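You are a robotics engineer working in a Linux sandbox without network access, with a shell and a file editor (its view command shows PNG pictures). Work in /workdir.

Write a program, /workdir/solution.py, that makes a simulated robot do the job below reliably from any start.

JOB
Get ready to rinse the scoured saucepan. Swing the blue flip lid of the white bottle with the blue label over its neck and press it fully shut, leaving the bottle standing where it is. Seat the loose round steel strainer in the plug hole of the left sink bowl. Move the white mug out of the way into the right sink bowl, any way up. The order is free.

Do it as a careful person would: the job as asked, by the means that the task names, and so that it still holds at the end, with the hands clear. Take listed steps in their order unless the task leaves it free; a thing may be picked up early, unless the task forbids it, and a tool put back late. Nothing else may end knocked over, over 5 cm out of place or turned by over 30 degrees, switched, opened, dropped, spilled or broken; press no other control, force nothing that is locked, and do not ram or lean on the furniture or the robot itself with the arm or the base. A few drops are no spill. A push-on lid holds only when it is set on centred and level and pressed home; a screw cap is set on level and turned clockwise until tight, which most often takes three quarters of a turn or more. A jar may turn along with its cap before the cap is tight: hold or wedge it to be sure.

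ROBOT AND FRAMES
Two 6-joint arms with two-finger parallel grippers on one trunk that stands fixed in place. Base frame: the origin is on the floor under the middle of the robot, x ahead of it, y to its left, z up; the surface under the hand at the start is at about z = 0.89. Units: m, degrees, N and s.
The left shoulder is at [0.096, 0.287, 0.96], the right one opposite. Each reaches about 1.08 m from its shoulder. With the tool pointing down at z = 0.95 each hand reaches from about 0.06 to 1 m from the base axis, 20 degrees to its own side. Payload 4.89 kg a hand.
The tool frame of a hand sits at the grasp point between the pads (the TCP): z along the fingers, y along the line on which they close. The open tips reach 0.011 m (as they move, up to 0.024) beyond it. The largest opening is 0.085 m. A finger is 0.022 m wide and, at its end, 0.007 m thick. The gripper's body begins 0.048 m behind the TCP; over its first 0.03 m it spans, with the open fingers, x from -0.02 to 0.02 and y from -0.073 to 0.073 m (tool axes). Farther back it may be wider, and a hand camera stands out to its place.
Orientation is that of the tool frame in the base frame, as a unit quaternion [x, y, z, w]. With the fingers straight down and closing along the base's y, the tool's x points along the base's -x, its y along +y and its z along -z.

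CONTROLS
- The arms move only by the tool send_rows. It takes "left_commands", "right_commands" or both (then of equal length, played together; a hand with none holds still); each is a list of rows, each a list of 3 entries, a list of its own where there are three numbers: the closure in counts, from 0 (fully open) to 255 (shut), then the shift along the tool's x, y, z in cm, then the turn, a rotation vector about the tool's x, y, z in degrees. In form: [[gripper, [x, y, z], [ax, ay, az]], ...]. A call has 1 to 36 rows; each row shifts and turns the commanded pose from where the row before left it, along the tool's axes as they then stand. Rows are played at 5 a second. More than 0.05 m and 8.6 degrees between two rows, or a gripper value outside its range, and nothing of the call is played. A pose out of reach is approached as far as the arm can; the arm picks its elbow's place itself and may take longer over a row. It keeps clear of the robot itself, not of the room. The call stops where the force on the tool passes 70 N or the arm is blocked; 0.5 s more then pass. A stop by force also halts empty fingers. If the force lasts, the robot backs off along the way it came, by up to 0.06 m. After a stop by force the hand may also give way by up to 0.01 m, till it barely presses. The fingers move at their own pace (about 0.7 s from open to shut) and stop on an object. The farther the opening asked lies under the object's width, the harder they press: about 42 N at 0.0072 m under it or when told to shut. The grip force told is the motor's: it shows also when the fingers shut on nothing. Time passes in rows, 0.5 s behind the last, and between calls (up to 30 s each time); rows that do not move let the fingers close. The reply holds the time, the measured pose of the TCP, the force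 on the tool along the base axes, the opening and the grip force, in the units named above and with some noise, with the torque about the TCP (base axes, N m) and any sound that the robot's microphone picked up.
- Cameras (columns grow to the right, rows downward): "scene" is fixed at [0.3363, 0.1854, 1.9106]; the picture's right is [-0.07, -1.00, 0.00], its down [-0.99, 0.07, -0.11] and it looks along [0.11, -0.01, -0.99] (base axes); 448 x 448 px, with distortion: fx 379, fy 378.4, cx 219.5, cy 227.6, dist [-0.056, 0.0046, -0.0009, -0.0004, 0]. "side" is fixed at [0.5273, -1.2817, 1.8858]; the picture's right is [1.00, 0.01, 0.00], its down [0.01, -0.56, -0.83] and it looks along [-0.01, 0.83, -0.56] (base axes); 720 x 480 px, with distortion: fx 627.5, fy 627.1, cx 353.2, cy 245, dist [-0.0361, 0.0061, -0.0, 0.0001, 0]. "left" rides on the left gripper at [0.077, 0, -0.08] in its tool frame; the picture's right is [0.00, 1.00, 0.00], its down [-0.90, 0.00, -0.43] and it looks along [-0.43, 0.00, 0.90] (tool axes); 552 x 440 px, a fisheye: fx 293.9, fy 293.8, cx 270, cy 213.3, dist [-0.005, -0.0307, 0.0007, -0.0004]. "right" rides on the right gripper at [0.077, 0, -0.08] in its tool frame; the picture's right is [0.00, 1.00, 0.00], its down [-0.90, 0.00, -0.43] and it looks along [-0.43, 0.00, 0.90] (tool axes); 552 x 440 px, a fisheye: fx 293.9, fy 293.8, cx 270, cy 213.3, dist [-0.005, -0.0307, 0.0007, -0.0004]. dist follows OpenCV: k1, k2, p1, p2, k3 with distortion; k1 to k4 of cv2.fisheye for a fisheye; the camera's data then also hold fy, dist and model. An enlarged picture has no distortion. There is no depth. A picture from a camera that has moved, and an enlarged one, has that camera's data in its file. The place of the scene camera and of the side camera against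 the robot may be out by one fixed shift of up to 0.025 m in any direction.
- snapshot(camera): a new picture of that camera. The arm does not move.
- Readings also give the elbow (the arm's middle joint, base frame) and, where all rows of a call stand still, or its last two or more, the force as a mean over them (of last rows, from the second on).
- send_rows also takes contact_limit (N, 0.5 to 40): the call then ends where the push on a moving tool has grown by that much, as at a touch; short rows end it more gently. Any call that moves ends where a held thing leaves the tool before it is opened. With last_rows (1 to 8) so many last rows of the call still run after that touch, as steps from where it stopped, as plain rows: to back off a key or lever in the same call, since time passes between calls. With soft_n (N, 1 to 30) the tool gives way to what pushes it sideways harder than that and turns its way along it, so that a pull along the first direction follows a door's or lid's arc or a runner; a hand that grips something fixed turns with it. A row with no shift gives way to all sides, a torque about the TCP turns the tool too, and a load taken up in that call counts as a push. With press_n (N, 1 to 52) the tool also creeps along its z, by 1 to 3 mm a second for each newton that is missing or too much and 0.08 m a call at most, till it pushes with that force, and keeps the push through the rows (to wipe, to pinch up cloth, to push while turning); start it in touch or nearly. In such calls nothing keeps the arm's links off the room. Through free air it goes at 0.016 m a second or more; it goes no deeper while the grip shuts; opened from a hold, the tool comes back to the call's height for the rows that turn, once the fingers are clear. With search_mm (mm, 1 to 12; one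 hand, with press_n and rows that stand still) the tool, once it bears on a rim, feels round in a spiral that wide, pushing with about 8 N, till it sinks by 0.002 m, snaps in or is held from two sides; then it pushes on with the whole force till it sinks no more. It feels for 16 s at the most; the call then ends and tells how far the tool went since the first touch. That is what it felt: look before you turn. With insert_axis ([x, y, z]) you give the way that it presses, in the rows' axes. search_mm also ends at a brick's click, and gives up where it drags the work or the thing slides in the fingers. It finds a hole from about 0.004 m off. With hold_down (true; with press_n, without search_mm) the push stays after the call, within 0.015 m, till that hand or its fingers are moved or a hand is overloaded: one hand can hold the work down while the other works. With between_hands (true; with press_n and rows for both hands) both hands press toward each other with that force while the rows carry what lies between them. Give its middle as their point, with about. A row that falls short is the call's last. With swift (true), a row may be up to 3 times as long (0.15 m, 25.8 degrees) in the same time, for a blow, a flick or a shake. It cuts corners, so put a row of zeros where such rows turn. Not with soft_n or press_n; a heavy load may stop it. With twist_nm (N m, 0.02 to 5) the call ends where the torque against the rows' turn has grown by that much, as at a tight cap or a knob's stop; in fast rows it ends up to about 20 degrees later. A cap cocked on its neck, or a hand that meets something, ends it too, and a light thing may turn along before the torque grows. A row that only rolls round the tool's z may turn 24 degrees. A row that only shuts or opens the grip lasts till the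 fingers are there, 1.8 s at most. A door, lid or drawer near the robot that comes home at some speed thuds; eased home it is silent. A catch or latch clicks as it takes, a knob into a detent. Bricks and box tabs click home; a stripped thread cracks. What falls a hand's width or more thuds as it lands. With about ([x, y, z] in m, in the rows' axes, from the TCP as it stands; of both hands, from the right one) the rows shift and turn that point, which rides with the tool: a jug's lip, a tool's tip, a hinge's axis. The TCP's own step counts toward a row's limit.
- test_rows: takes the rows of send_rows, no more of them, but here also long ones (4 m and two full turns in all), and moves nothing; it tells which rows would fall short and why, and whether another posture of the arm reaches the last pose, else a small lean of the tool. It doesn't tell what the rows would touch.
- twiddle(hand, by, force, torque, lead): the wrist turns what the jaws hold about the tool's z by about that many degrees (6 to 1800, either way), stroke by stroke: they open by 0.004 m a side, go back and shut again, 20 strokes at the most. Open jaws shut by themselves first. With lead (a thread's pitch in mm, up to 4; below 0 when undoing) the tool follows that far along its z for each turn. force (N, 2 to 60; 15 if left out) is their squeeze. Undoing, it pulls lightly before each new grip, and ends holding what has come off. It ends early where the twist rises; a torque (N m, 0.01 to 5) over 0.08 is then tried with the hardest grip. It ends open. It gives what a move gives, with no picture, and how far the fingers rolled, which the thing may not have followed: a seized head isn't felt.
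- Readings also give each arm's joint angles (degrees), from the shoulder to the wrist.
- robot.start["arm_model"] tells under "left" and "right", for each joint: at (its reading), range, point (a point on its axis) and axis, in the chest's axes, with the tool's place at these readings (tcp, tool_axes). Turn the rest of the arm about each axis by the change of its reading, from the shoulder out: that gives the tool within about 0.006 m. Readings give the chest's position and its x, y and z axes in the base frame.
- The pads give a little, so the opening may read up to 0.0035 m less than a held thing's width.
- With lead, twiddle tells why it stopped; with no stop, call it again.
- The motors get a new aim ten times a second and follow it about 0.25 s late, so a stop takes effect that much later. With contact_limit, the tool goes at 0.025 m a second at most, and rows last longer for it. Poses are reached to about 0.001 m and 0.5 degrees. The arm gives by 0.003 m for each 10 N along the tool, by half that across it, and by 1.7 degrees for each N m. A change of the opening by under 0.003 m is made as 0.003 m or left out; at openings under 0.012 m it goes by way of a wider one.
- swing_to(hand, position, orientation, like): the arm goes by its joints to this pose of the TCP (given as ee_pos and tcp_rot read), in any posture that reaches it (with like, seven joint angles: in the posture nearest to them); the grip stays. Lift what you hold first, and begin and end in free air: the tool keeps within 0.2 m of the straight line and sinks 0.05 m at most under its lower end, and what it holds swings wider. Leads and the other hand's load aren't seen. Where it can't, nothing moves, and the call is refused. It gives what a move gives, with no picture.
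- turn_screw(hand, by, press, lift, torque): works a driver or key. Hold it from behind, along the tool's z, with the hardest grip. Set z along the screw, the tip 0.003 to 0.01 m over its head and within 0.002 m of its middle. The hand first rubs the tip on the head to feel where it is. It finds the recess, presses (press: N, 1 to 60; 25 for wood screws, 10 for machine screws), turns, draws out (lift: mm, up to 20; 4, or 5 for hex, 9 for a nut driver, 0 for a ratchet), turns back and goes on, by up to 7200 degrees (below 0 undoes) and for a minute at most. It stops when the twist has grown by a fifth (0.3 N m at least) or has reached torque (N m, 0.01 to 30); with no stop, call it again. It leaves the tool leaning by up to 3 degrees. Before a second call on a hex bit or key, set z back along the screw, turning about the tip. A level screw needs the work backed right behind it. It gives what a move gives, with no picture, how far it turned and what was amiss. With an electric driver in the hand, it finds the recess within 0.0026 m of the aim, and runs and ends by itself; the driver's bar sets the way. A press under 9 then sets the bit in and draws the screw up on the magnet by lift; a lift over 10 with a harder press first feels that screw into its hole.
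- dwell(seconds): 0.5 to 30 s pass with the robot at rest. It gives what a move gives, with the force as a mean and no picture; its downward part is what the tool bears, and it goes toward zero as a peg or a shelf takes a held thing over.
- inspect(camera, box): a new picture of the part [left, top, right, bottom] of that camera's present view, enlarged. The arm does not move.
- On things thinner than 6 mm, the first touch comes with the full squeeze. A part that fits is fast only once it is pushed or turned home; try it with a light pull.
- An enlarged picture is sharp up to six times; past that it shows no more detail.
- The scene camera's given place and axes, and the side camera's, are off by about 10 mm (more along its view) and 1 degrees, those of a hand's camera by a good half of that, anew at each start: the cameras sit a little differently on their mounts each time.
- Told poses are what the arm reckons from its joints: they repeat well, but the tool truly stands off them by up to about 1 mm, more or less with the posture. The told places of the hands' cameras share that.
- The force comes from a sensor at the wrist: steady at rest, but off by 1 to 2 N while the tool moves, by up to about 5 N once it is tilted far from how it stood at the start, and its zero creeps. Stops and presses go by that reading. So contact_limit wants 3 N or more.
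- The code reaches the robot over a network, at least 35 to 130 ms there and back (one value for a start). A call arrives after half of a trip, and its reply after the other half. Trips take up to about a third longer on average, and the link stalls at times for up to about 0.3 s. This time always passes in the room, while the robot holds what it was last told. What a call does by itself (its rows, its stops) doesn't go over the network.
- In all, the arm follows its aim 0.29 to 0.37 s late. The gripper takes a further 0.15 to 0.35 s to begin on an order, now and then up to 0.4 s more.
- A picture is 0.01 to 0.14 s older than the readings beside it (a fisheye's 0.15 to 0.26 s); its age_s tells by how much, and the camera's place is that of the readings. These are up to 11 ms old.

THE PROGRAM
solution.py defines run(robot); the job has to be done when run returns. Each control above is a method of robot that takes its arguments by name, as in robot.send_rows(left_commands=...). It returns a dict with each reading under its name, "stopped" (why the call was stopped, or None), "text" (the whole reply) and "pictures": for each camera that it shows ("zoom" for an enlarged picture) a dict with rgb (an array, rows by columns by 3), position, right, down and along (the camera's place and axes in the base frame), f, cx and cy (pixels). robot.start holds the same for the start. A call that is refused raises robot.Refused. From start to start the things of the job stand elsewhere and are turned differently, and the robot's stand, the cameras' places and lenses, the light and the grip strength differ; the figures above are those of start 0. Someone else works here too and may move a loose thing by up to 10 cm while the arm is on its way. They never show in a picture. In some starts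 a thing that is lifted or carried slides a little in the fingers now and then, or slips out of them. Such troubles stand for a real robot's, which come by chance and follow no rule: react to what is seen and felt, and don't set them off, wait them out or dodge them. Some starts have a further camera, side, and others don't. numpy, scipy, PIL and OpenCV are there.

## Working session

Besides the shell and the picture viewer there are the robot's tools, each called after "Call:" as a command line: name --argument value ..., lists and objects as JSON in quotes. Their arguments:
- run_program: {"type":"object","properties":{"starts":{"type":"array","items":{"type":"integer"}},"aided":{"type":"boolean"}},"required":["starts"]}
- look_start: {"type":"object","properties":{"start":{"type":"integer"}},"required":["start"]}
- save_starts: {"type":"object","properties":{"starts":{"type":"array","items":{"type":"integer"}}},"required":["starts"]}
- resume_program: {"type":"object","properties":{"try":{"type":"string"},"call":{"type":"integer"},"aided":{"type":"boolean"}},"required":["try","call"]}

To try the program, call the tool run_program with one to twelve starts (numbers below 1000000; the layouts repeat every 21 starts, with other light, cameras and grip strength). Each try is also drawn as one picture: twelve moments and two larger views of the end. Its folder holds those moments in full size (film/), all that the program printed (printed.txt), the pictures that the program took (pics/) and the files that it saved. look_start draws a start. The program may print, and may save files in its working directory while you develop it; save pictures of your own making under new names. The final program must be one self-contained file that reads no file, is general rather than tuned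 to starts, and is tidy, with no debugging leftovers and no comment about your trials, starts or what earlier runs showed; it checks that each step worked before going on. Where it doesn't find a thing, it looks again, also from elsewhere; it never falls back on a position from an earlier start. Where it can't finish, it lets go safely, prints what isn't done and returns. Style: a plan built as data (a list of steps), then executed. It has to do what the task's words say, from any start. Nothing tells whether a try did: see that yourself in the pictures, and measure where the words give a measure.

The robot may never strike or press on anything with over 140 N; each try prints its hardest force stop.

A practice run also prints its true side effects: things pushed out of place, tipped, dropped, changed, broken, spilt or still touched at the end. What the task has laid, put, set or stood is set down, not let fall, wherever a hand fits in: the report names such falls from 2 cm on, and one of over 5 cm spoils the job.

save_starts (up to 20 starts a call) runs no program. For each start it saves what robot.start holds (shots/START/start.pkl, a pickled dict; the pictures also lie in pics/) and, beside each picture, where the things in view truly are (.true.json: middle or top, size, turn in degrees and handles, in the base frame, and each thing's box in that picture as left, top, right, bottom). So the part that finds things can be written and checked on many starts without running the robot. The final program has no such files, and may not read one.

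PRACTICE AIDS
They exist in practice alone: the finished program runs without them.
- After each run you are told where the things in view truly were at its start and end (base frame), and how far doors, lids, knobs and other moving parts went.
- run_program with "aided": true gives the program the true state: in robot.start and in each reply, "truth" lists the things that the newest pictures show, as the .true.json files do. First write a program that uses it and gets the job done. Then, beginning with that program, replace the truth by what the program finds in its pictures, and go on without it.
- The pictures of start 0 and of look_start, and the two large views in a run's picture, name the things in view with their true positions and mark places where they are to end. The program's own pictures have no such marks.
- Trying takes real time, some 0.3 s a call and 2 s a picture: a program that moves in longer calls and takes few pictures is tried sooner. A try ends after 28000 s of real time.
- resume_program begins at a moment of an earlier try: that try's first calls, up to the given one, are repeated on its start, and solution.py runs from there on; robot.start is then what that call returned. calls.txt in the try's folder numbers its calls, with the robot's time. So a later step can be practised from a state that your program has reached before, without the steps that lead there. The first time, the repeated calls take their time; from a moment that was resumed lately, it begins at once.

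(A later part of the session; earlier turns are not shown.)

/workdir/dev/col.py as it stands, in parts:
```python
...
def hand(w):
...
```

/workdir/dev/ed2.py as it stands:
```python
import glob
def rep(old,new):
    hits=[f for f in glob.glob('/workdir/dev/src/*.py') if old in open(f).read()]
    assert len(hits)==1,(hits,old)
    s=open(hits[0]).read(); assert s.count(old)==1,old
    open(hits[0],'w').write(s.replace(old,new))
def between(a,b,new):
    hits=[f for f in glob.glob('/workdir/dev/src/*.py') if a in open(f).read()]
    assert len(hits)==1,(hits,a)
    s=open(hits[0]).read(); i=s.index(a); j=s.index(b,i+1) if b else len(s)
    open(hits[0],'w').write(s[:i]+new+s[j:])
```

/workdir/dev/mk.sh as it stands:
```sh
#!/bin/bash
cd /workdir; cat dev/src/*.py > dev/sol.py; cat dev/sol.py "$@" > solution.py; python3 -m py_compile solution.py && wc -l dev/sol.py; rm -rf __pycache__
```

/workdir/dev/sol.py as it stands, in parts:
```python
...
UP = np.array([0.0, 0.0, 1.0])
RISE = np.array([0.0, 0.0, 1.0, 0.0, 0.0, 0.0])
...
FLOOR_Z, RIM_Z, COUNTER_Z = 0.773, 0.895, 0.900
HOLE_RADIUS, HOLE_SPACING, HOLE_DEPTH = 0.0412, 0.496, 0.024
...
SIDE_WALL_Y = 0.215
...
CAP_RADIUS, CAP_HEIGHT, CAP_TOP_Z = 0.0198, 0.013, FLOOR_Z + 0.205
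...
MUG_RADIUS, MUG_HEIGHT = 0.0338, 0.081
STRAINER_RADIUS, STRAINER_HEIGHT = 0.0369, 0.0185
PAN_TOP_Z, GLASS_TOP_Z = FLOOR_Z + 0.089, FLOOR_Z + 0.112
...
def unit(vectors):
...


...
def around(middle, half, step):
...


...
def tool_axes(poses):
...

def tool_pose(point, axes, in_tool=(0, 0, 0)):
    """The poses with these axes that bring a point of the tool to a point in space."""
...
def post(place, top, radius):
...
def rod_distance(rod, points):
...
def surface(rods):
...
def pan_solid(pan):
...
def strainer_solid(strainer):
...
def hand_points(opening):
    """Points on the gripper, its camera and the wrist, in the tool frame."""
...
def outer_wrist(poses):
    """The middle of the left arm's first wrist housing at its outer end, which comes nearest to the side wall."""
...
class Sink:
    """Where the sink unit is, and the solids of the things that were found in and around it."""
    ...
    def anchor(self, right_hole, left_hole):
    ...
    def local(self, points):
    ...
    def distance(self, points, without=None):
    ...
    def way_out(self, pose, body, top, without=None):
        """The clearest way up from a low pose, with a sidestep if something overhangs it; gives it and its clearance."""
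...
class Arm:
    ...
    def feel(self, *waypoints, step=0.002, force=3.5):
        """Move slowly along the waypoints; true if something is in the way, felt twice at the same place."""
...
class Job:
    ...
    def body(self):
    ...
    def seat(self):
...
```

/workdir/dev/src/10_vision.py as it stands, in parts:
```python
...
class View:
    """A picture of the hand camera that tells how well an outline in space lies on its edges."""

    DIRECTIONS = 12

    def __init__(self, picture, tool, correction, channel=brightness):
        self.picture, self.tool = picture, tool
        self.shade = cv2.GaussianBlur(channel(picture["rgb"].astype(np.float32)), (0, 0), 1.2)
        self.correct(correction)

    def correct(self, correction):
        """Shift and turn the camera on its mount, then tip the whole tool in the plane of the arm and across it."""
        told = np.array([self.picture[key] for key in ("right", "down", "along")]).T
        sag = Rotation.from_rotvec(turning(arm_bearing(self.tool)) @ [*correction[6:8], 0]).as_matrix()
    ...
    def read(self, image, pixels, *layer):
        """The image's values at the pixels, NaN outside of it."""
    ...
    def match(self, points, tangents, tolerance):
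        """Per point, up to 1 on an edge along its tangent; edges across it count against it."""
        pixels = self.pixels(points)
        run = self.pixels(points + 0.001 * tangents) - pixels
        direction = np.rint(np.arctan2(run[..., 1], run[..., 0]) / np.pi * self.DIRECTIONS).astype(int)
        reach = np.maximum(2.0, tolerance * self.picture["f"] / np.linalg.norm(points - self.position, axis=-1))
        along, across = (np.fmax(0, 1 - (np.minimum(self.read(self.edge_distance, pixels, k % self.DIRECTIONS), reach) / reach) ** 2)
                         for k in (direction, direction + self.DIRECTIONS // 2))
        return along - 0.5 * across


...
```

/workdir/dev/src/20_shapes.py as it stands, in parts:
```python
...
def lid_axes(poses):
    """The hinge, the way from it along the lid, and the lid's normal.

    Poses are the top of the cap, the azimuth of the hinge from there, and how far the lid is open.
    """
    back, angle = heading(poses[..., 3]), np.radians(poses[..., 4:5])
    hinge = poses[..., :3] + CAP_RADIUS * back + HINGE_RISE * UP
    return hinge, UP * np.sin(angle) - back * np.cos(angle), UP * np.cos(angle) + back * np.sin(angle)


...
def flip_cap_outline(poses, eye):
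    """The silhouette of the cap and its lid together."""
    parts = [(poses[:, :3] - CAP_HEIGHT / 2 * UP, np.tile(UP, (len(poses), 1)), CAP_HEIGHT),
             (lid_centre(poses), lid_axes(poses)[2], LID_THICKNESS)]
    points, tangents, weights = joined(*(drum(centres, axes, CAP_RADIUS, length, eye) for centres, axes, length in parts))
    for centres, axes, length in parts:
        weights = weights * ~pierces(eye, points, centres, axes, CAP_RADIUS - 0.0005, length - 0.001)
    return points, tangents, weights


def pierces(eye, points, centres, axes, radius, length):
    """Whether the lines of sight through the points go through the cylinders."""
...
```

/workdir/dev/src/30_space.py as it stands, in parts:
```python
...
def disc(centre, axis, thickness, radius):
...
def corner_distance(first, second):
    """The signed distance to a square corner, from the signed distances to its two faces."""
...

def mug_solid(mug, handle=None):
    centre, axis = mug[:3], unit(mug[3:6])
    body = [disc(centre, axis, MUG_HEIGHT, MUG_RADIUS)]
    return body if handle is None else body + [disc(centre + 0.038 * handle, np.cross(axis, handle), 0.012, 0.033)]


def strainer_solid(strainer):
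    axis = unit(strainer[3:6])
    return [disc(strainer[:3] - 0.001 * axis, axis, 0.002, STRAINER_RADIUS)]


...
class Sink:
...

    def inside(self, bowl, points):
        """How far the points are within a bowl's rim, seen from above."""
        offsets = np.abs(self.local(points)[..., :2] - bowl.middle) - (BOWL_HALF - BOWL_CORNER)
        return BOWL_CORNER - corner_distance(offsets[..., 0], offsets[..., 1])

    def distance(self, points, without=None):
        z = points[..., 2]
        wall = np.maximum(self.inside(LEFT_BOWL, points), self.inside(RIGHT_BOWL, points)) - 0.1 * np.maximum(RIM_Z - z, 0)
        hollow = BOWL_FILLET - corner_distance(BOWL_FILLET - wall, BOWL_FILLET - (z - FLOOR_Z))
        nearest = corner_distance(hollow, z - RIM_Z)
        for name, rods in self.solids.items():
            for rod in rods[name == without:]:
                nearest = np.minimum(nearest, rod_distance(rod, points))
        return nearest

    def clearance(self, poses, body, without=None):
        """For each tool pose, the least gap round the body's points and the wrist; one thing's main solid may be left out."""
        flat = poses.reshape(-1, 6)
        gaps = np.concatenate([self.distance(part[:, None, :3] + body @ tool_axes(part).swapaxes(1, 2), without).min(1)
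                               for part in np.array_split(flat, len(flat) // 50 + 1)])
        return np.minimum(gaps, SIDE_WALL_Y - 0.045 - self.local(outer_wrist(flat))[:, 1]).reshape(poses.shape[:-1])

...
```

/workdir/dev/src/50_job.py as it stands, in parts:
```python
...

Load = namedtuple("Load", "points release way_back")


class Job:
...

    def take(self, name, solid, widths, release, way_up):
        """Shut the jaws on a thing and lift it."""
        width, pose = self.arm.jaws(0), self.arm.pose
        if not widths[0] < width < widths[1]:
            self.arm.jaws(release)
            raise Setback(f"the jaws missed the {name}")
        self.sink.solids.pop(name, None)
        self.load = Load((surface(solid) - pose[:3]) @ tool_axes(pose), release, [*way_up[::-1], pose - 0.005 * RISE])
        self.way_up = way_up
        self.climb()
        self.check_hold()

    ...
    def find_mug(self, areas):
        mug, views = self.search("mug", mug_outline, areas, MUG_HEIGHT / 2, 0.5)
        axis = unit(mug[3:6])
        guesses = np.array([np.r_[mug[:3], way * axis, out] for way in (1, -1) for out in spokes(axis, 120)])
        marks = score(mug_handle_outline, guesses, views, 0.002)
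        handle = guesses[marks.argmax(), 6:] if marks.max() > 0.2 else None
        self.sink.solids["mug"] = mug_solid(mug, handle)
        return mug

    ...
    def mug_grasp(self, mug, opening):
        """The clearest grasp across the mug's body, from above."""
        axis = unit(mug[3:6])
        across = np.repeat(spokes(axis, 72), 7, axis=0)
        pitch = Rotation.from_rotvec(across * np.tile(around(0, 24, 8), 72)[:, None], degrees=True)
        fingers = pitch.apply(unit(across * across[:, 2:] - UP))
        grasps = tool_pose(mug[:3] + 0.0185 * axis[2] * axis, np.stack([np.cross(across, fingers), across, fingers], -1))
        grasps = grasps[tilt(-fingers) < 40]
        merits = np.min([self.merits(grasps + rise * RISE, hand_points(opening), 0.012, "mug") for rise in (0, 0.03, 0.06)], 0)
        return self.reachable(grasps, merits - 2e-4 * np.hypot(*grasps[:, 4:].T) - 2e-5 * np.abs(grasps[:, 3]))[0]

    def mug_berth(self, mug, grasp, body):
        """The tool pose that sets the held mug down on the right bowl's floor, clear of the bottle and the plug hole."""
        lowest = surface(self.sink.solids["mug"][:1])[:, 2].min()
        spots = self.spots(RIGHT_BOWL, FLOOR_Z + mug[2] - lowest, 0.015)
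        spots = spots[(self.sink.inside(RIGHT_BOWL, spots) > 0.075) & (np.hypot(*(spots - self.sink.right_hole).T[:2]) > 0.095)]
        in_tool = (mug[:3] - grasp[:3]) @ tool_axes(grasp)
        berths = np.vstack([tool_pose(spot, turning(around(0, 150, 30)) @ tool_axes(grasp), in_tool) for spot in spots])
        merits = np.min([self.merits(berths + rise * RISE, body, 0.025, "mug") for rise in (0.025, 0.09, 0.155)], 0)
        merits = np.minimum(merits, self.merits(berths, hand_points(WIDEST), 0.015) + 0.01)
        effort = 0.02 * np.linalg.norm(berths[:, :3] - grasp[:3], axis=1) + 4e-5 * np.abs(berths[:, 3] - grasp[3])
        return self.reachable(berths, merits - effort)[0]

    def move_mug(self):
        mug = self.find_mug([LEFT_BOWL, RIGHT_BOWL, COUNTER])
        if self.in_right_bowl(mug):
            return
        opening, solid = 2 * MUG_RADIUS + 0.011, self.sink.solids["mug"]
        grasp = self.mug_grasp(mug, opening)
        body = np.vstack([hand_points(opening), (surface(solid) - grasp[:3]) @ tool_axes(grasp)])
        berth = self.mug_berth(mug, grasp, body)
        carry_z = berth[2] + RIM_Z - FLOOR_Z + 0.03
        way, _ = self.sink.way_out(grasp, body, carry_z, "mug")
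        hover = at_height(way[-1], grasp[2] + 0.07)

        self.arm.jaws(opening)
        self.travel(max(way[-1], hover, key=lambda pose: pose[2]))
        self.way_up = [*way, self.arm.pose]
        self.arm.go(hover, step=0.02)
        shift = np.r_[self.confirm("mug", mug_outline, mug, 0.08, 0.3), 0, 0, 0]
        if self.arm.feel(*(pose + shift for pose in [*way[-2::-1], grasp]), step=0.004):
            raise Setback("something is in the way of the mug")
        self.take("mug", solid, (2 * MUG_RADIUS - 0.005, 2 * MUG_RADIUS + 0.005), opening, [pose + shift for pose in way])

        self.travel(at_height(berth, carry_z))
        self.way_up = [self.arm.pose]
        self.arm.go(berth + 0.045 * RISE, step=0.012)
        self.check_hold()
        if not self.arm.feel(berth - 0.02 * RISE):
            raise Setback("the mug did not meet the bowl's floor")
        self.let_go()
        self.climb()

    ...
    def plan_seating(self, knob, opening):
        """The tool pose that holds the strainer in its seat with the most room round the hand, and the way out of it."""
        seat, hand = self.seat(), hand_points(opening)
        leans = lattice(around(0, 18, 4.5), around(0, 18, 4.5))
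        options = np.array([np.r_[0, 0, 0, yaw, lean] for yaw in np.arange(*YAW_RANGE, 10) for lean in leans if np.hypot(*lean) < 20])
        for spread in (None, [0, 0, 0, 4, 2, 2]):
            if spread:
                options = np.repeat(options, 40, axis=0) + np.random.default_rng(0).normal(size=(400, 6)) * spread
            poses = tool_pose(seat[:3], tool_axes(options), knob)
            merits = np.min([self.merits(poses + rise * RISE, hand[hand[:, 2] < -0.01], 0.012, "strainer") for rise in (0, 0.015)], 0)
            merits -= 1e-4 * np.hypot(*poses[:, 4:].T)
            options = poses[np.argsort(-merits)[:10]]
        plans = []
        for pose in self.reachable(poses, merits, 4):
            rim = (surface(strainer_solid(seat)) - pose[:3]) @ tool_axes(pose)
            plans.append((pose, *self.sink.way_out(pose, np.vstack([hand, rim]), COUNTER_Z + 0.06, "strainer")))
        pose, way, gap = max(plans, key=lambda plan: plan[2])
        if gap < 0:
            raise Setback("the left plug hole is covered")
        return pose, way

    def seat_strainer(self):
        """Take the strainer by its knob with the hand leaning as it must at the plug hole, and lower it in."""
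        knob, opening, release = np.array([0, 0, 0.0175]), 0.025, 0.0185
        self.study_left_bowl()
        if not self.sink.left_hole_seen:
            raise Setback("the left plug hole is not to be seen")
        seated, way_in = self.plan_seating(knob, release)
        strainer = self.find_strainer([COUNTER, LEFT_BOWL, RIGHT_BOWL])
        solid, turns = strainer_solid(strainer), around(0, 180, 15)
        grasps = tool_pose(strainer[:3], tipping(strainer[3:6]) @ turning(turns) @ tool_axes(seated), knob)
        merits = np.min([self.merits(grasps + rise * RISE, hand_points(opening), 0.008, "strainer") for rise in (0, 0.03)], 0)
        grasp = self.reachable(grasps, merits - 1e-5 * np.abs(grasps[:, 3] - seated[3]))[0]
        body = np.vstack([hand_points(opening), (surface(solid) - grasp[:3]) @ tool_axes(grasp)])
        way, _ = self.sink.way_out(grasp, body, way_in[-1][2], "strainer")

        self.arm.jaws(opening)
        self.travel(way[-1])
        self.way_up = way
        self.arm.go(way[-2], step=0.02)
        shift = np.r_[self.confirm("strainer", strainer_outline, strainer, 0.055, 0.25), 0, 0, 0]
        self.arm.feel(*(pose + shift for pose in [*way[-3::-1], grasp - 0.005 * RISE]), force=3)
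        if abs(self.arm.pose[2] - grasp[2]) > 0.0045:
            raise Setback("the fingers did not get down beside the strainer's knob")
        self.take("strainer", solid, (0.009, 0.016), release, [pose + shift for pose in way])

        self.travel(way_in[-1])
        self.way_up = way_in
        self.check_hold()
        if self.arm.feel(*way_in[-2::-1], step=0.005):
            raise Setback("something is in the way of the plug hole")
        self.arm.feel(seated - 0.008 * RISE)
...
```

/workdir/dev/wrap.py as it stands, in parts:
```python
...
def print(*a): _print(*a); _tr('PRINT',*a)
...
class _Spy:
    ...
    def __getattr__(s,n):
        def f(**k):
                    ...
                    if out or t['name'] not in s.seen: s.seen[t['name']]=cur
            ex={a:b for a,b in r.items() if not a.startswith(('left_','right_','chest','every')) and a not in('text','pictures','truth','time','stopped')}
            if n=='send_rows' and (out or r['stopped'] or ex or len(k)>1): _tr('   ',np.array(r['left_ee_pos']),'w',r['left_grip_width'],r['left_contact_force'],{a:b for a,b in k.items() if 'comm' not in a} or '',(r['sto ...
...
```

```bash
cd /workdir && sed -i "s/startswith(('left_','right_'/startswith(('left','right'/" dev/wrap.py && sed 's/{"left joints[^}]*}//' runs/013_start17/trace.txt | grep -E 'fit|PRINT|contact|calib|way_out|reachable|mug|strainer' | awk '($1>60 && $1<100) || ($1>275 && $1<490)' | cut -c1-210
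```

```text
72.8 fit sight_hole hole_outline [10] [ 0.583  -0.1151  0.7719] 0.97 0.1s
72.8 fit sight_hole hole_outline [11] [ 0.5796 -0.1125  0.7736] 0.94 0.1s
72.8 fit sight_hole hole_outline [12] [ 0.5827 -0.1091  0.7721] 0.95 0.1s
72.8 calibrate (array([ 0.5832, -0.1119,  0.773 ]), array([0.4976, 3.5833, 6.8417]), array([ 0.6152, -0.1411, -0.1485,  0.0132,  0.0486])) 0.0s
94.1 fit find_cap flip_cap_outline [13, 14, 15] [  0.6407   0.0185   0.9772 182.8761 -20.5794] 0.67 2.1s
276.5     [0.6448 0.0175 1.0218] w 0.0 [-0.3, -0.2, 0.6] {'contact_limit': 3.5}  
281.3     [0.6447 0.0174 1.0057] w 0.0 [-0.1, 0.1, 0.8] {'contact_limit': 3.5}  
282.8 PRINT shut the bottle's flip lid: the lid is not under the fingers
302.4 fit study_left_bowl hole_outline [33, 34, 35] [0.5838 0.3834 0.773 ] 0.57 0.4s
302.4 fit study_left_bowl pan_outline [33, 34, 35] [0.6375 0.2705 0.773 ] 0.78 0.2s
302.4 fit study_left_bowl pan_handle_outline [33, 34, 35] [  0.6375   0.2705 134.1255] 0.43 0.1s
302.4 fit study_left_bowl glass_outline [33, 34, 35] [0.6657 0.4182 0.773 ] 0.45 0.3s
302.4 fit search mug_outline [33, 34, 35] [0.5139 0.2407 0.8125 0.     0.     1.    ] 0.7 0.4s
302.4 reachable [ 0.5139  0.2407  0.831  48.1301 -0.     -0.    ] 1.2s
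302.4 reachable [ 0.5308  0.0075  0.832  48.1301 -0.     -0.    ] 0.6s
302.4 way_out (array([ 0.5139,  0.2407,  0.846 , 48.1301,  0.    ,  0.    ]), array([-0.0115, -0.0277,  0.138 ,  0.    ,  3.0423,  7.3448]), -0.006) 0.5s
317.2 fit confirm mug_outline [36] [0.5143 0.2423 0.8125 0.     0.     1.    ] 0.69 0.2s
323.5     [0.5141 0.2428 0.8305] w 0.0788 [-0.3, -0.4, 0.6] {'contact_limit': 3.5}  
330.8     [0.5024 0.2148 0.983 ] w 0.068 [-0.2, -0.2, -2.0]    mug [0.498, 0.229, 0.964] y101 t172
334.9     [0.5308 0.0072 0.9842] w 0.068 [-0.6, -0.2, -2.0]    mug [0.528, 0.024, 0.967] y101 t179
337.4     [0.5301 0.0082 0.8773] w 0.068 [-0.3, -0.1, -1.2]    mug [0.527, 0.025, 0.861] y101 t179
343.2     [0.5295 0.0084 0.8307] w 0.068 [-0.3, -0.3, -1.3] {'contact_limit': 3.5}  the row's line, as far along as the tool got  mug [0.526, 0.025, 0.814] y101 t180
344.4     [0.5296 0.0084 0.8306] w 0.068 [-0.2, -0.3, -1.7] {'contact_limit': 3.5}  the row's line, as far along as the tool got 
367.0 fit search mug_outline [37, 38, 39] [0.5296 0.0076 0.8135 0.     0.     1.    ] 0.79 0.7s
381.9 fit study_left_bowl hole_outline [40, 41, 42] [0.584  0.3835 0.773 ] 0.57 0.4s
381.9 fit study_left_bowl pan_outline [40, 41, 42] [0.6378 0.2705 0.773 ] 0.79 0.2s
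381.9 fit study_left_bowl pan_handle_outline [40, 41, 42] [  0.6378   0.2705 134.1643] 0.49 0.1s
381.9 fit study_left_bowl glass_outline [40, 41, 42] [0.6652 0.4184 0.773 ] 0.44 0.3s
381.9 reachable [  0.5799   0.3872   0.7841  44.5313 -13.5523  12.1914] 1.8s
381.9 way_out (array([  0.5799,   0.3872,   0.7991,  44.5313, -13.5523,  12.1914]), array([ 0.0069,  0.0166,  0.1609,  0.    , -1.8254, -4.4069]), -0.0015) 0.5s
381.9 way_out (array([  0.5802,   0.3872,   0.7992,  46.2172, -12.441 ,  12.0386]), array([ 0.0069,  0.0166,  0.1608,  0.    , -1.8254, -4.4069]), -0.0011) 0.5s
381.9 way_out (array([ 0.5847,  0.3864,  0.7997, 65.8808,  2.414 ,  9.5368]), array([ 0.0064,  0.0064,  0.1603,  0.    , -1.6864, -1.6864]), 0.0007) 0.5s
381.9 way_out (array([  0.5804,   0.3873,   0.7992,  40.4642, -11.8918,  12.4916]), array([ 0.0069,  0.0166,  0.1608,  0.    , -1.8254, -4.4069]), -0.0013) 0.5s
398.1 fit search strainer_outline [43, 44] [0.3233 0.3154 0.9209 0.     0.     1.    ] 0.69 0.3s
398.1 reachable [ 0.3241  0.3183  0.9382 65.8808  2.414   9.5368] 0.4s
398.1 way_out (array([ 0.3241,  0.3183,  0.9532, 65.8808,  2.414 ,  9.5368]), array([0.   , 0.   , 0.025, 0.   , 0.   , 0.   ]), 0.012) 0.5s
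406.7 fit confirm strainer_outline [45] [0.3239 0.3166 0.9209 0.     0.     1.    ] 0.48 0.1s
411.7     [0.3243 0.3202 0.9336] w 0.0256 [-0.1, -0.2, 0.4] {'contact_limit': 3}  
411.7 PRINT seat the strainer in the left plug hole: the fingers did not get down beside the strainer's knob
432.4 fit study_left_bowl hole_outline [46, 47, 48] [0.5841 0.3837 0.773 ] 0.62 0.4s
432.4 fit study_left_bowl pan_outline [46, 47, 48] [0.6382 0.2705 0.773 ] 0.87 0.2s
432.4 fit study_left_bowl pan_handle_outline [46, 47, 48] [  0.6382   0.2705 134.2799] 0.42 0.1s
432.4 fit study_left_bowl glass_outline [46, 47, 48] [0.6668 0.4187 0.773 ] 0.46 0.3s
432.4 reachable [  0.58     0.3874   0.7841  44.5313 -13.5523  12.1914] 1.9s
432.4 way_out (array([  0.58  ,   0.3874,   0.7991,  44.5313, -13.5523,  12.1914]), array([ 0.0069,  0.0166,  0.1609,  0.    , -1.8254, -4.4069]), -0.0015) 0.5s
432.4 way_out (array([  0.5803,   0.3874,   0.7992,  46.2172, -12.441 ,  12.0386]), array([ 0.0069,  0.0166,  0.1608,  0.    , -1.8254, -4.4069]), -0.0011) 0.5s
432.4 way_out (array([ 0.5848,  0.3866,  0.7997, 65.8808,  2.414 ,  9.5368]), array([ 0.0064,  0.0064,  0.1603,  0.    , -1.6864, -1.6864]), 0.0009) 0.5s
432.4 way_out (array([  0.5805,   0.3875,   0.7992,  40.4642, -11.8918,  12.4916]), array([ 0.0069,  0.0166,  0.1608,  0.    , -1.8254, -4.4069]), -0.0013) 0.5s
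448.6 fit search strainer_outline [49, 50] [0.3227 0.3168 0.9206 0.     0.     1.    ] 0.65 0.4s
448.6 reachable [ 0.3234  0.3197  0.9378 65.8808  2.414   9.5368] 0.4s
448.6 way_out (array([ 0.3234,  0.3197,  0.9528, 65.8808,  2.414 ,  9.5368]), array([0.   , 0.   , 0.025, 0.   , 0.   , 0.   ]), 0.012) 0.5s
457.6 fit confirm strainer_outline [51] [0.3239 0.3168 0.9206 0.     0.     1.    ] 0.51 0.1s
462.6     [0.3249 0.3201 0.9331] w 0.0245 [-0.2, -0.3, 0.3] {'contact_limit': 3}  
462.6 PRINT seat the strainer in the left plug hole: the fingers did not get down beside the strainer's knob
482.6 fit study_left_bowl hole_outline [52, 53, 54] [0.5836 0.3832 0.773 ] 0.55 0.4s
482.6 fit study_left_bowl pan_outline [52, 53, 54] [0.638  0.2705 0.773 ] 0.86 0.2s
482.6 fit study_left_bowl pan_handle_outline [52, 53, 54] [  0.638    0.2705 134.1716] 0.45 0.1s
482.6 fit study_left_bowl glass_outline [52, 53, 54] [0.6659 0.4185 0.773 ] 0.42 0.3s
482.6 reachable [  0.5795   0.3868   0.7841  44.5313 -13.5523  12.1914] 1.8s
482.6 way_out (array([  0.5795,   0.3868,   0.7991,  44.5313, -13.5523,  12.1914]), array([ 0.0069,  0.0166,  0.1609,  0.    , -1.8254, -4.4069]), -0.0015) 0.5s
482.6 way_out (array([  0.5799,   0.3868,   0.7992,  46.2172, -12.441 ,  12.0386]), array([ 0.0069,  0.0166,  0.1608,  0.    , -1.8254, -4.4069]), -0.0011) 0.5s
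482.6 way_out (array([  0.5802,   0.387 ,   0.7992,  42.1342, -11.3629,  12.547 ]), array([ 0.0069,  0.0166,  0.1608,  0.    , -1.8254, -4.4069]), -0.001) 0.5s
482.6 way_out (array([  0.5803,   0.3869,   0.7993,  46.1473, -11.0921,  12.188 ]), array([ 0.0069,  0.0166,  0.1607,  0.    , -1.8254, -4.4069]), -0.0011) 0.5s
482.6 PRINT seat the strainer in the left plug hole: the left plug hole is covered
```

```bash
cd /workdir && cat > dev/p1.py <<'E'
import sys,time; sys.path.insert(0,'dev')
from sol import *
np.set_printoptions(precision=4,suppress=True,linewidth=190)
def mk(sh=(0,0,0)):
    sh=np.array(sh)
    S=Sink(np.array([.5838,-.111,FLOOR_Z])+sh); S.anchor(S.right_hole,np.array([.584,.385,FLOOR_Z])+sh)
    S.solids['pan']=pan_solid(np.array([.6375,.2717,134.3])+sh); g=np.array([.665,.419,0])+sh
    S.solids['glass']=[post(g, GLASS_TOP_Z, 0.027), post(g, GLASS_TOP_Z - 0.045, 0.0295)]
    return S
def detail(S,pose,body):
    P=pose[:3]+body@tool_axes(pose).T; out=[]
    for n,rs in S.solids.items():
        for i,r in enumerate(rs):
            d=rod_distance(r,P); out.append((d.min(),f'{n}{i}',body[d.argmin()]))
    so=S.solids; S.solids={}; d=S.distance(P); S.solids=so; out.append((d.min(),'bowl',body[d.argmin()]))
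    out.append((SIDE_WALL_Y - 0.045 - S.local(outer_wrist(pose))[1],'wall',np.zeros(3)))
    return '  '.join(f'{n} {d*1000:.1f} {np.rint(b*1000).astype(int)}' for d,n,b in sorted(out,key=lambda o:o[0])[:4])
if __name__=='__main__':
  S=mk(); seat=np.r_[S.left_hole+(STRAINER_HEIGHT-HOLE_DEPTH)*UP,UP]; hand=hand_points(.0185)
  for o in [(44.5,-13.5,12.2),(50,-10.3,12.3),(66,2.4,9.5),(75,0,0)]:
    pose=tool_pose(seat[:3],tool_axes(np.r_[0,0,0,o]),[0,0,.0175]); print(pose); print('   seat',detail(S,pose,hand[hand[:,2]<-.01]))
    rim=(surface(strainer_solid(seat))-pose[:3])@tool_axes(pose); B=np.vstack([hand,rim])
    way,g=S.way_out(pose,B,.96)
    for p in [*way[:3],*np.linspace(way[3],way[4],5)]: print('  ',round(p[2]-pose[2],3),detail(S,p,B))
E
python3 dev/p1.py
```

```text
[  0.5799   0.3887   0.7841  44.5    -13.5     12.2   ]
   seat pan0 7.8 [ 14 -65 -66]  pan2 8.0 [ 20  24 -30]  wall 9.1 [0 0 0]  bowl 12.9 [  8  24 -10]
   0.015 bowl -1.5 [11 17 23]  pan1 3.3 [ 14 -32  30]  pan2 8.4 [ 20  24 -17]  pan0 8.4 [ 14 -33  28]
   0.018 bowl 1.3 [11 17 23]  pan1 9.0 [ 14 -32  30]  wall 9.4 [0 0 0]  pan2 13.7 [34 13 13]
   0.023 bowl 6.1 [11 17 23]  wall 9.8 [0 0 0]  glass1 11.5 [-30 -20  27]  glass0 14.0 [-30 -20  27]
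   0.029 glass1 9.0 [-30 -20  27]  wall 10.0 [0 0 0]  glass0 11.5 [-30 -20  27]  bowl 12.1 [11 17 23]
   0.066 glass1 9.0 [-30 -20  27]  wall 10.0 [0 0 0]  glass0 11.5 [-30 -20  27]  pan2 15.9 [37 -5 20]
   0.102 wall 10.0 [0 0 0]  glass0 11.5 [-30 -20  27]  pan0 22.9 [ 14 -32  30]  glass1 30.7 [-30 -20  27]
   0.139 wall 10.0 [0 0 0]  tap2 18.4 [ 14 -65 -66]  glass0 24.0 [-30 -20  27]  tap1 45.5 [ 14 -65 -73]
   0.176 wall 10.0 [0 0 0]  tap2 17.8 [ 14 -65 -66]  tap1 28.7 [ 14 -65 -66]  glass0 59.0 [-30 -20  27]
[  0.5809   0.3887   0.7843  50.     -10.3     12.3   ]
   seat pan0 6.7 [ 14 -65 -66]  wall 7.4 [0 0 0]  pan2 7.5 [ 20  24 -23]  bowl 14.0 [ -8  24 -10]
   0.015 bowl -1.2 [-11  17  23]  pan1 3.3 [ 16 -31  29]  wall 7.4 [0 0 0]  pan2 7.8 [ 20  24 -17]
   0.018 bowl 2.2 [-11  17  23]  wall 7.8 [0 0 0]  pan1 9.0 [ 16 -31  29]  pan0 13.5 [ 14 -54 -45]
   0.023 bowl 7.3 [11 17 23]  wall 8.3 [0 0 0]  glass1 11.5 [-28 -23  25]  glass0 14.0 [-28 -23  25]
   0.029 wall 8.5 [0 0 0]  glass1 9.0 [-28 -23  25]  glass0 11.5 [-28 -23  25]  bowl 11.7 [-57  30 -91]
   0.066 wall 8.5 [0 0 0]  glass1 9.0 [-28 -23  25]  glass0 11.5 [-28 -23  25]  pan2 15.9 [37 -1 22]
   0.102 wall 8.5 [0 0 0]  glass0 11.5 [-28 -23  25]  pan0 22.8 [ 16 -31  29]  glass1 30.6 [-28 -23  25]
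   0.139 wall 8.5 [0 0 0]  glass0 23.9 [-28 -23  25]  tap2 23.9 [ 14 -65 -73]  pan0 46.1 [ 24 -26  28]
   0.176 wall 8.5 [0 0 0]  tap2 23.4 [ 14 -65 -66]  tap1 32.3 [ 14 -65 -73]  glass0 58.7 [-28 -23  25]
[ 0.5847  0.3879  0.7847 66.      2.4     9.5   ]
   seat glass0 6.1 [-45 -30 -84]  pan2 6.7 [ 20  24 -17]  pan0 8.1 [ 14 -65 -66]  glass1 8.4 [-14 -60 -55]
   0.015 bowl 1.4 [-11  17  23]  pan1 3.3 [ 24 -27  24]  glass0 6.1 [-45 -30 -84]  pan0 8.4 [ 25 -27  22]
   0.018 bowl 4.4 [-11  17  23]  glass0 5.2 [-45 -30 -84]  pan1 6.0 [ 24 -27  24]  pan0 9.8 [ 25 -27  22]
   0.023 glass0 3.5 [-14 -58 -73]  glass1 8.2 [-14 -48 -34]  bowl 9.4 [-11  17  23]  pan1 10.7 [ 24 -27  24]
   0.029 glass0 2.9 [-14 -58 -73]  pan2 7.8 [32 17 22]  glass1 9.9 [-14 -42 -24]  pan0 12.0 [ 25 -27  22]
   0.066 glass0 9.0 [-14 -48 -34]  pan2 9.7 [35  8 25]  pan0 12.0 [ 25 -27  22]  wall 12.3 [0 0 0]
   0.102 wall 12.3 [0 0 0]  pan0 13.1 [ 24 -27  24]  tap2 14.6 [  71  -14 -114]  glass0 15.1 [-27 -25  16]
   0.139 wall 12.3 [0 0 0]  tap2 13.3 [ 71 -14 -83]  tap1 24.0 [  78  -14 -114]  glass0 25.5 [-27 -25  16]
   0.175 wall 12.3 [0 0 0]  tap2 13.3 [ 71 -14 -83]  tap1 22.9 [ 78 -14 -83]  glass0 59.0 [-27 -25  16]
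[ 0.584  0.385  0.785 75.    -0.    -0.   ]
   seat pan2 -4.1 [ 14  42 -24]  pan0 3.1 [ 14 -65 -66]  tap2 8.1 [  31  -23 -240]  glass1 11.5 [-14 -60 -55]
   0.015 pan2 1.6 [ 20  24 -17]  pan1 3.3 [ 29 -23  19]  bowl 3.6 [-11   9  23]  pan0 4.4 [ 14 -60 -55]
   0.018 bowl 5.6 [ 11 -17  23]  tap2 6.9 [  31  -23 -240]  glass0 7.4 [-14 -65 -66]  pan2 7.9 [ 20  24 -17]
   0.023 glass0 3.0 [-14 -65 -66]  tap2 5.8 [  31  -23 -240]  pan2 7.7 [23 29 17]  bowl 9.7 [ 11 -17  23]
   0.029 glass0 1.6 [-14 -65 -66]  tap2 5.4 [  31  -23 -240]  pan2 5.7 [30 22 17]  glass1 13.7 [-14 -48 -34]
   0.066 tap2 10.6 [  31  -23 -220]  glass0 12.0 [-14 -54 -45]  pan2 15.0 [37  4 19]  tap1 22.4 [  31  -23 -200]
   0.102 tap2 14.0 [  31  -23 -180]  tap1 28.2 [  31  -23 -160]  glass0 29.9 [-14 -34  17]  glass1 37.7 [ -5 -37  19]
   0.138 tap2 13.4 [  64  -14 -114]  tap1 28.3 [  64  -14 -114]  glass0 34.8 [ -5 -37  19]  bowl 42.7 [-37   5  19]
   0.175 tap2 14.1 [  64  -14 -106]  tap1 24.3 [ 64 -14 -98]  wall 46.9 [0 0 0]  glass0 61.3 [ -5 -37  19]
```

```bash
cd /workdir/dev && python3 - <<'E'
from ed2 import *
rep('''        """Per point, up to 1 on an edge along its tangent; edges across it count against it."""''',
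'''        """Per point, up to 1 on an edge along its tangent, less for edges across it; without a tangent it is hidden."""''')
rep("        return along - 0.5 * across","        return np.where(tangents.any(-1), along - 0.5 * across, self.HIDDEN)")
rep("    DIRECTIONS = 12\n","    DIRECTIONS = 12\n    HIDDEN = 0.3\n")
rep("        weights = weights * ~pierces(eye, points, centres, axes, CAP_RADIUS - 0.0005, length - 0.001)",
    "        tangents[pierces(eye, points, centres, axes, CAP_RADIUS - 0.0005, length - 0.001)] = 0")
rep("np.radians(poses[..., 4:5])","np.radians(np.maximum(poses[..., 4:5], 0))")
rep('''        nearest = corner_distance(hollow, z - RIM_Z)
''','''        drain = -rod_distance(disc(self.left_hole, UP, 2 * HOLE_DEPTH, HOLE_RADIUS), points)
        nearest = corner_distance(np.maximum(hollow, drain), z - RIM_Z)
''')
rep('''            for rod in rods[name == without:]:
                nearest = np.minimum(nearest, rod_distance(rod, points))''','''            for rod in [] if name in without else rods:
                nearest = np.minimum(nearest, rod_distance(rod, points))''')
import re
for f in ('src/30_space.py','src/50_job.py'):
    s=open(f).read().replace('without=None','without=()'); open(f,'w').write(s)
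rep("; one thing's main solid may be left out.","; named things may be left out.")
between('def mug_solid','def strainer_solid','''def mug_solid(mug):
    return [disc(mug[:3], unit(mug[3:6]), MUG_HEIGHT, MUG_RADIUS)]


def mug_handle_solid(mug):
    return [disc(mug[:3] + 0.038 * mug[6:9], np.cross(mug[3:6], mug[6:9]), 0.012, 0.033)]


''')
rep('''        handle = guesses[marks.argmax(), 6:] if marks.max() > 0.2 else None
        self.sink.solids["mug"] = mug_solid(mug, handle)
''','''        self.sink.solids["mug"] = mug_solid(mug)
        self.sink.solids["mug handle"] = mug_handle_solid(guesses[marks.argmax()]) if marks.max() > 0.2 else []
''')
rep('hand_points(opening), 0.012, "mug")','hand_points(opening), 0.012, ["mug"])')
rep('self.sink.solids["mug"][:1]','mug_solid(mug)')
rep('body, 0.025, "mug")','body, 0.025, MUG_PARTS)')
rep('opening, solid = 2 * MUG_RADIUS + 0.011, self.sink.solids["mug"]','opening = 2 * MUG_RADIUS + 0.011')
rep('''body = np.vstack([hand_points(opening), (surface(solid) - grasp[:3]) @ tool_axes(grasp)])
        berth''','''body = np.vstack([hand_points(opening), self.sink.in_tool(MUG_PARTS, grasp)])
        berth''')
rep('carry_z, "mug")','carry_z, MUG_PARTS)')
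rep('self.take("mug", solid,','self.take(MUG_PARTS,')
rep('def take(self, name, solid, widths','def take(self, parts, widths')
rep('the jaws missed the {name}','the jaws missed the {parts[0]}')
rep('''        self.sink.solids.pop(name, None)
        self.load = Load((surface(solid) - pose[:3]) @ tool_axes(pose), release, [*way_up[::-1], pose - 0.005 * RISE])
''','''        self.load = Load(self.sink.in_tool(parts, pose), release, [*way_up[::-1], pose - 0.005 * RISE])
        self.sink.forget(parts)
''')
rep('Load = namedtuple("Load", "points release way_back")','Load = namedtuple("Load", "points release way_back")\nMUG_PARTS = ["mug", "mug handle"]')
rep('''    def inside(self, bowl''','''    def in_tool(self, names, pose):
        """Points on the named things, in the frame of a tool pose."""
        return (surface([rod for name in names for rod in self.solids[name]]) - pose[:3]) @ tool_axes(pose)

    def forget(self, names):
        for name in names:
            self.solids.pop(name, None)

    def inside(self, bowl''')
rep('0.012, "strainer")','0.012, ["strainer"])')
rep('COUNTER_Z + 0.06, "strainer")','COUNTER_Z + 0.06, ["strainer"])')
rep('0.008, "strainer")','0.008, ["strainer"])')
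rep('way_in[-1][2], "strainer")','way_in[-1][2], ["strainer"])')
rep('solid, turns = strainer_solid(strainer), around(0, 180, 15)','turns = around(0, 180, 15)')
rep('(surface(solid) - grasp[:3]) @ tool_axes(grasp)','self.sink.in_tool(["strainer"], grasp)')
rep('self.take("strainer", solid,','self.take(["strainer"],')
rep('''        self.arm.feel(*(pose + shift for pose in [*way[-3::-1], grasp - 0.005 * RISE]), force=3)
        if abs(self.arm.pose[2] - grasp[2]) > 0.0045:''','''        touched = self.arm.feel(*(pose + shift for pose in [*way[-3::-1], grasp - 0.011 * RISE]), force=3)
        if not touched or self.arm.pose[2] > grasp[2] + 0.005:''')
E
cd .. && dev/mk.sh dev/wrap.py
```

```text
1083 dev/sol.py
```

Call:
run_program --starts '[17,9]' --aided true

```text
start 17: the program ran to its end; ended at 513 s after 333 calls; force stops 0; side effects: none; picture: runs/014_start17/film.png
truly, at the start (base frame, m): cream cleaner flip lid middle [0.673, 0.02, 0.995], turned to 120.0 degrees (shut 0.0, open 150.0); sink strainer middle [0.325, 0.318, 0.91], turned -90.0 degrees; left plug hole top [0.584, 0.385, 0.749], turned -90.0 degrees; mug middle [0.51, 0.258, 0.813], turned 102.0 degrees; right sink bowl top [0.594, -0.051, 0.773], turned -90.0 degrees; tap lever middle [0.721, 0.12, 0.988], turned to -0.0 degrees (shut 0.0, open 24.0); cream cleaner middle [0.64, 0.02, 0.876], turned -90.0 degrees; sponge middle [0.5, -0.345, 0.916]; soap pump middle [0.801, -0.175, 0.976], slid to -0.0 (shut 0.0, open 0.013); tap heat control middle [0.733, 0.131, 0.963], turned to 45.0 degrees (shut 45.0, open -45.0); steel scourer middle [0.613, -0.344, 0.915]; washing-up liquid middle [0.715, -0.345, 1.012], turned -15.0 degrees; tap spout middle [0.691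, 0.194, 0.954], turned to 0.0 degrees (shut 0.0, open 113.0)
truly, at the end (base frame, m): 
truly, parts that move: cream cleaner flip lid turns from 0 (shut) to 150 (open) degrees: 120 at the start, 0 to 120 on the way, 0 at the end; tap lever turns from 0 (shut) to 24 (open) degrees: -0 at the start, -0 to -0 on the way, -0 at the end; soap pump slides from 0 (shut) to 13 (open) mm: -0 at the start, -0 to -0 on the way, -0 at the end; tap heat control turns from 45 (shut) to -45 (open) degrees: 45 at the start, 45 to 45 on the way, 45 at the end; tap spout turns from 0 (shut) to 113 (open) degrees: 0 at the start, 0 to 0 on the way, 0 at the end
seat the strainer in the left plug hole: the strainer is not where it was
seat the strainer in the left plug hole: the strainer is not where it was
seat the strainer in the left plug hole: the strainer is not where it was
seat the strainer in the left plug hole: its check does not hold
seat the strainer in the left plug hole: the strainer is not where it was
Not done: seat the strainer in the left plug hole

start 9: the program ran to its end; ended at 517 s after 346 calls; force stops 0; side effects: none; picture: runs/014_start9/film.png
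truly, at the start (base frame, m): cream cleaner flip lid middle [0.673, 0.02, 0.995], turned to 120.0 degrees (shut 0.0, open 150.0); sink strainer middle [0.325, 0.318, 0.91], turned -90.0 degrees; left plug hole top [0.584, 0.385, 0.749], turned -90.0 degrees; mug middle [0.51, 0.258, 0.813], turned 102.0 degrees; right sink bowl top [0.594, -0.051, 0.773], turned -90.0 degrees; tap spout middle [0.691, 0.194, 0.954], turned to 0.0 degrees (shut 0.0, open 113.0); tap lever middle [0.721, 0.12, 0.988], turned to -0.0 degrees (shut 0.0, open 24.0); saucepan middle [0.588, 0.322, 0.818], turned 134.0 degrees; tap heat control middle [0.733, 0.131, 0.963], turned to 45.0 degrees (shut 45.0, open -45.0); drinking glass middle [0.665, 0.419, 0.829], turned -90.0 degrees; sponge middle [0.5, -0.345, 0.916]
truly, at the end (base frame, m): cream cleaner flip lid middle [0.64, 0.02, 0.983], turned to -0.0 degrees (shut 0.0, open 150.0); sink strainer middle [0.585, 0.385, 0.759], turned -96.0 degrees; left plug hole top [0.584, 0.385, 0.749], turned -90.0 degrees; mug middle [0.523, 0.018, 0.814], turned 100.0 degrees; right sink bowl top [0.594, -0.051, 0.773], turned -90.0 degrees; tap spout middle [0.691, 0.194, 0.954], turned to 0.0 degrees (shut 0.0, open 113.0); tap lever middle [0.721, 0.12, 0.988], turned to -0.0 degrees (shut 0.0, open 24.0); sponge middle [0.5, -0.345, 0.916]; tap heat control middle [0.733, 0.131, 0.963], turned to 45.0 degrees (shut 45.0, open -45.0); cream cleaner middle [0.64, 0.02, 0.876], turned -90.0 degrees; saucepan middle [0.588, 0.322, 0.818], turned 134.0 degrees; dishwasher program dial middle [0.305, -0.61, 0.777], turned to 0.0 degrees (shut 0.0, open 240.0); steel scourer middle [0.613, -0.344, 0.915]; washing-up liquid middle [0.715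, -0.345, 1.012], turned -15.0 degrees
truly, parts that move: cream cleaner flip lid turns from 0 (shut) to 150 (open) degrees: 120 at the start, -0 to 120 on the way, -0 at the end; tap spout turns from 0 (shut) to 113 (open) degrees: 0 at the start, 0 to 0 on the way, 0 at the end; tap lever turns from 0 (shut) to 24 (open) degrees: -0 at the start, -0 to -0 on the way, -0 at the end; tap heat control turns from 45 (shut) to -45 (open) degrees: 45 at the start, 45 to 45 on the way, 45 at the end; soap pump slides from 0 (shut) to 13 (open) mm: -0 at the start, -0 to -0 on the way, -0 at the end; left sink cupboard door turns from 0 (shut) to 80 (open) degrees: 0 at the start, 0 to 0 on the way, 0 at the end; dishwasher program dial turns from 0 (shut) to 240 (open) degrees: 0 at the start, 0 to 0 on the way, 0 at the end
seat the strainer in the left plug hole: the strainer is not where it was
seat the strainer in the left plug hole: the strainer is not where it was
seat the strainer in the left plug hole: its check does not hold
seat the strainer in the left plug hole: the strainer is not where it was
seat the strainer in the left plug hole: the strainer is not where it was
Not done: seat the strainer in the left plug hole
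```

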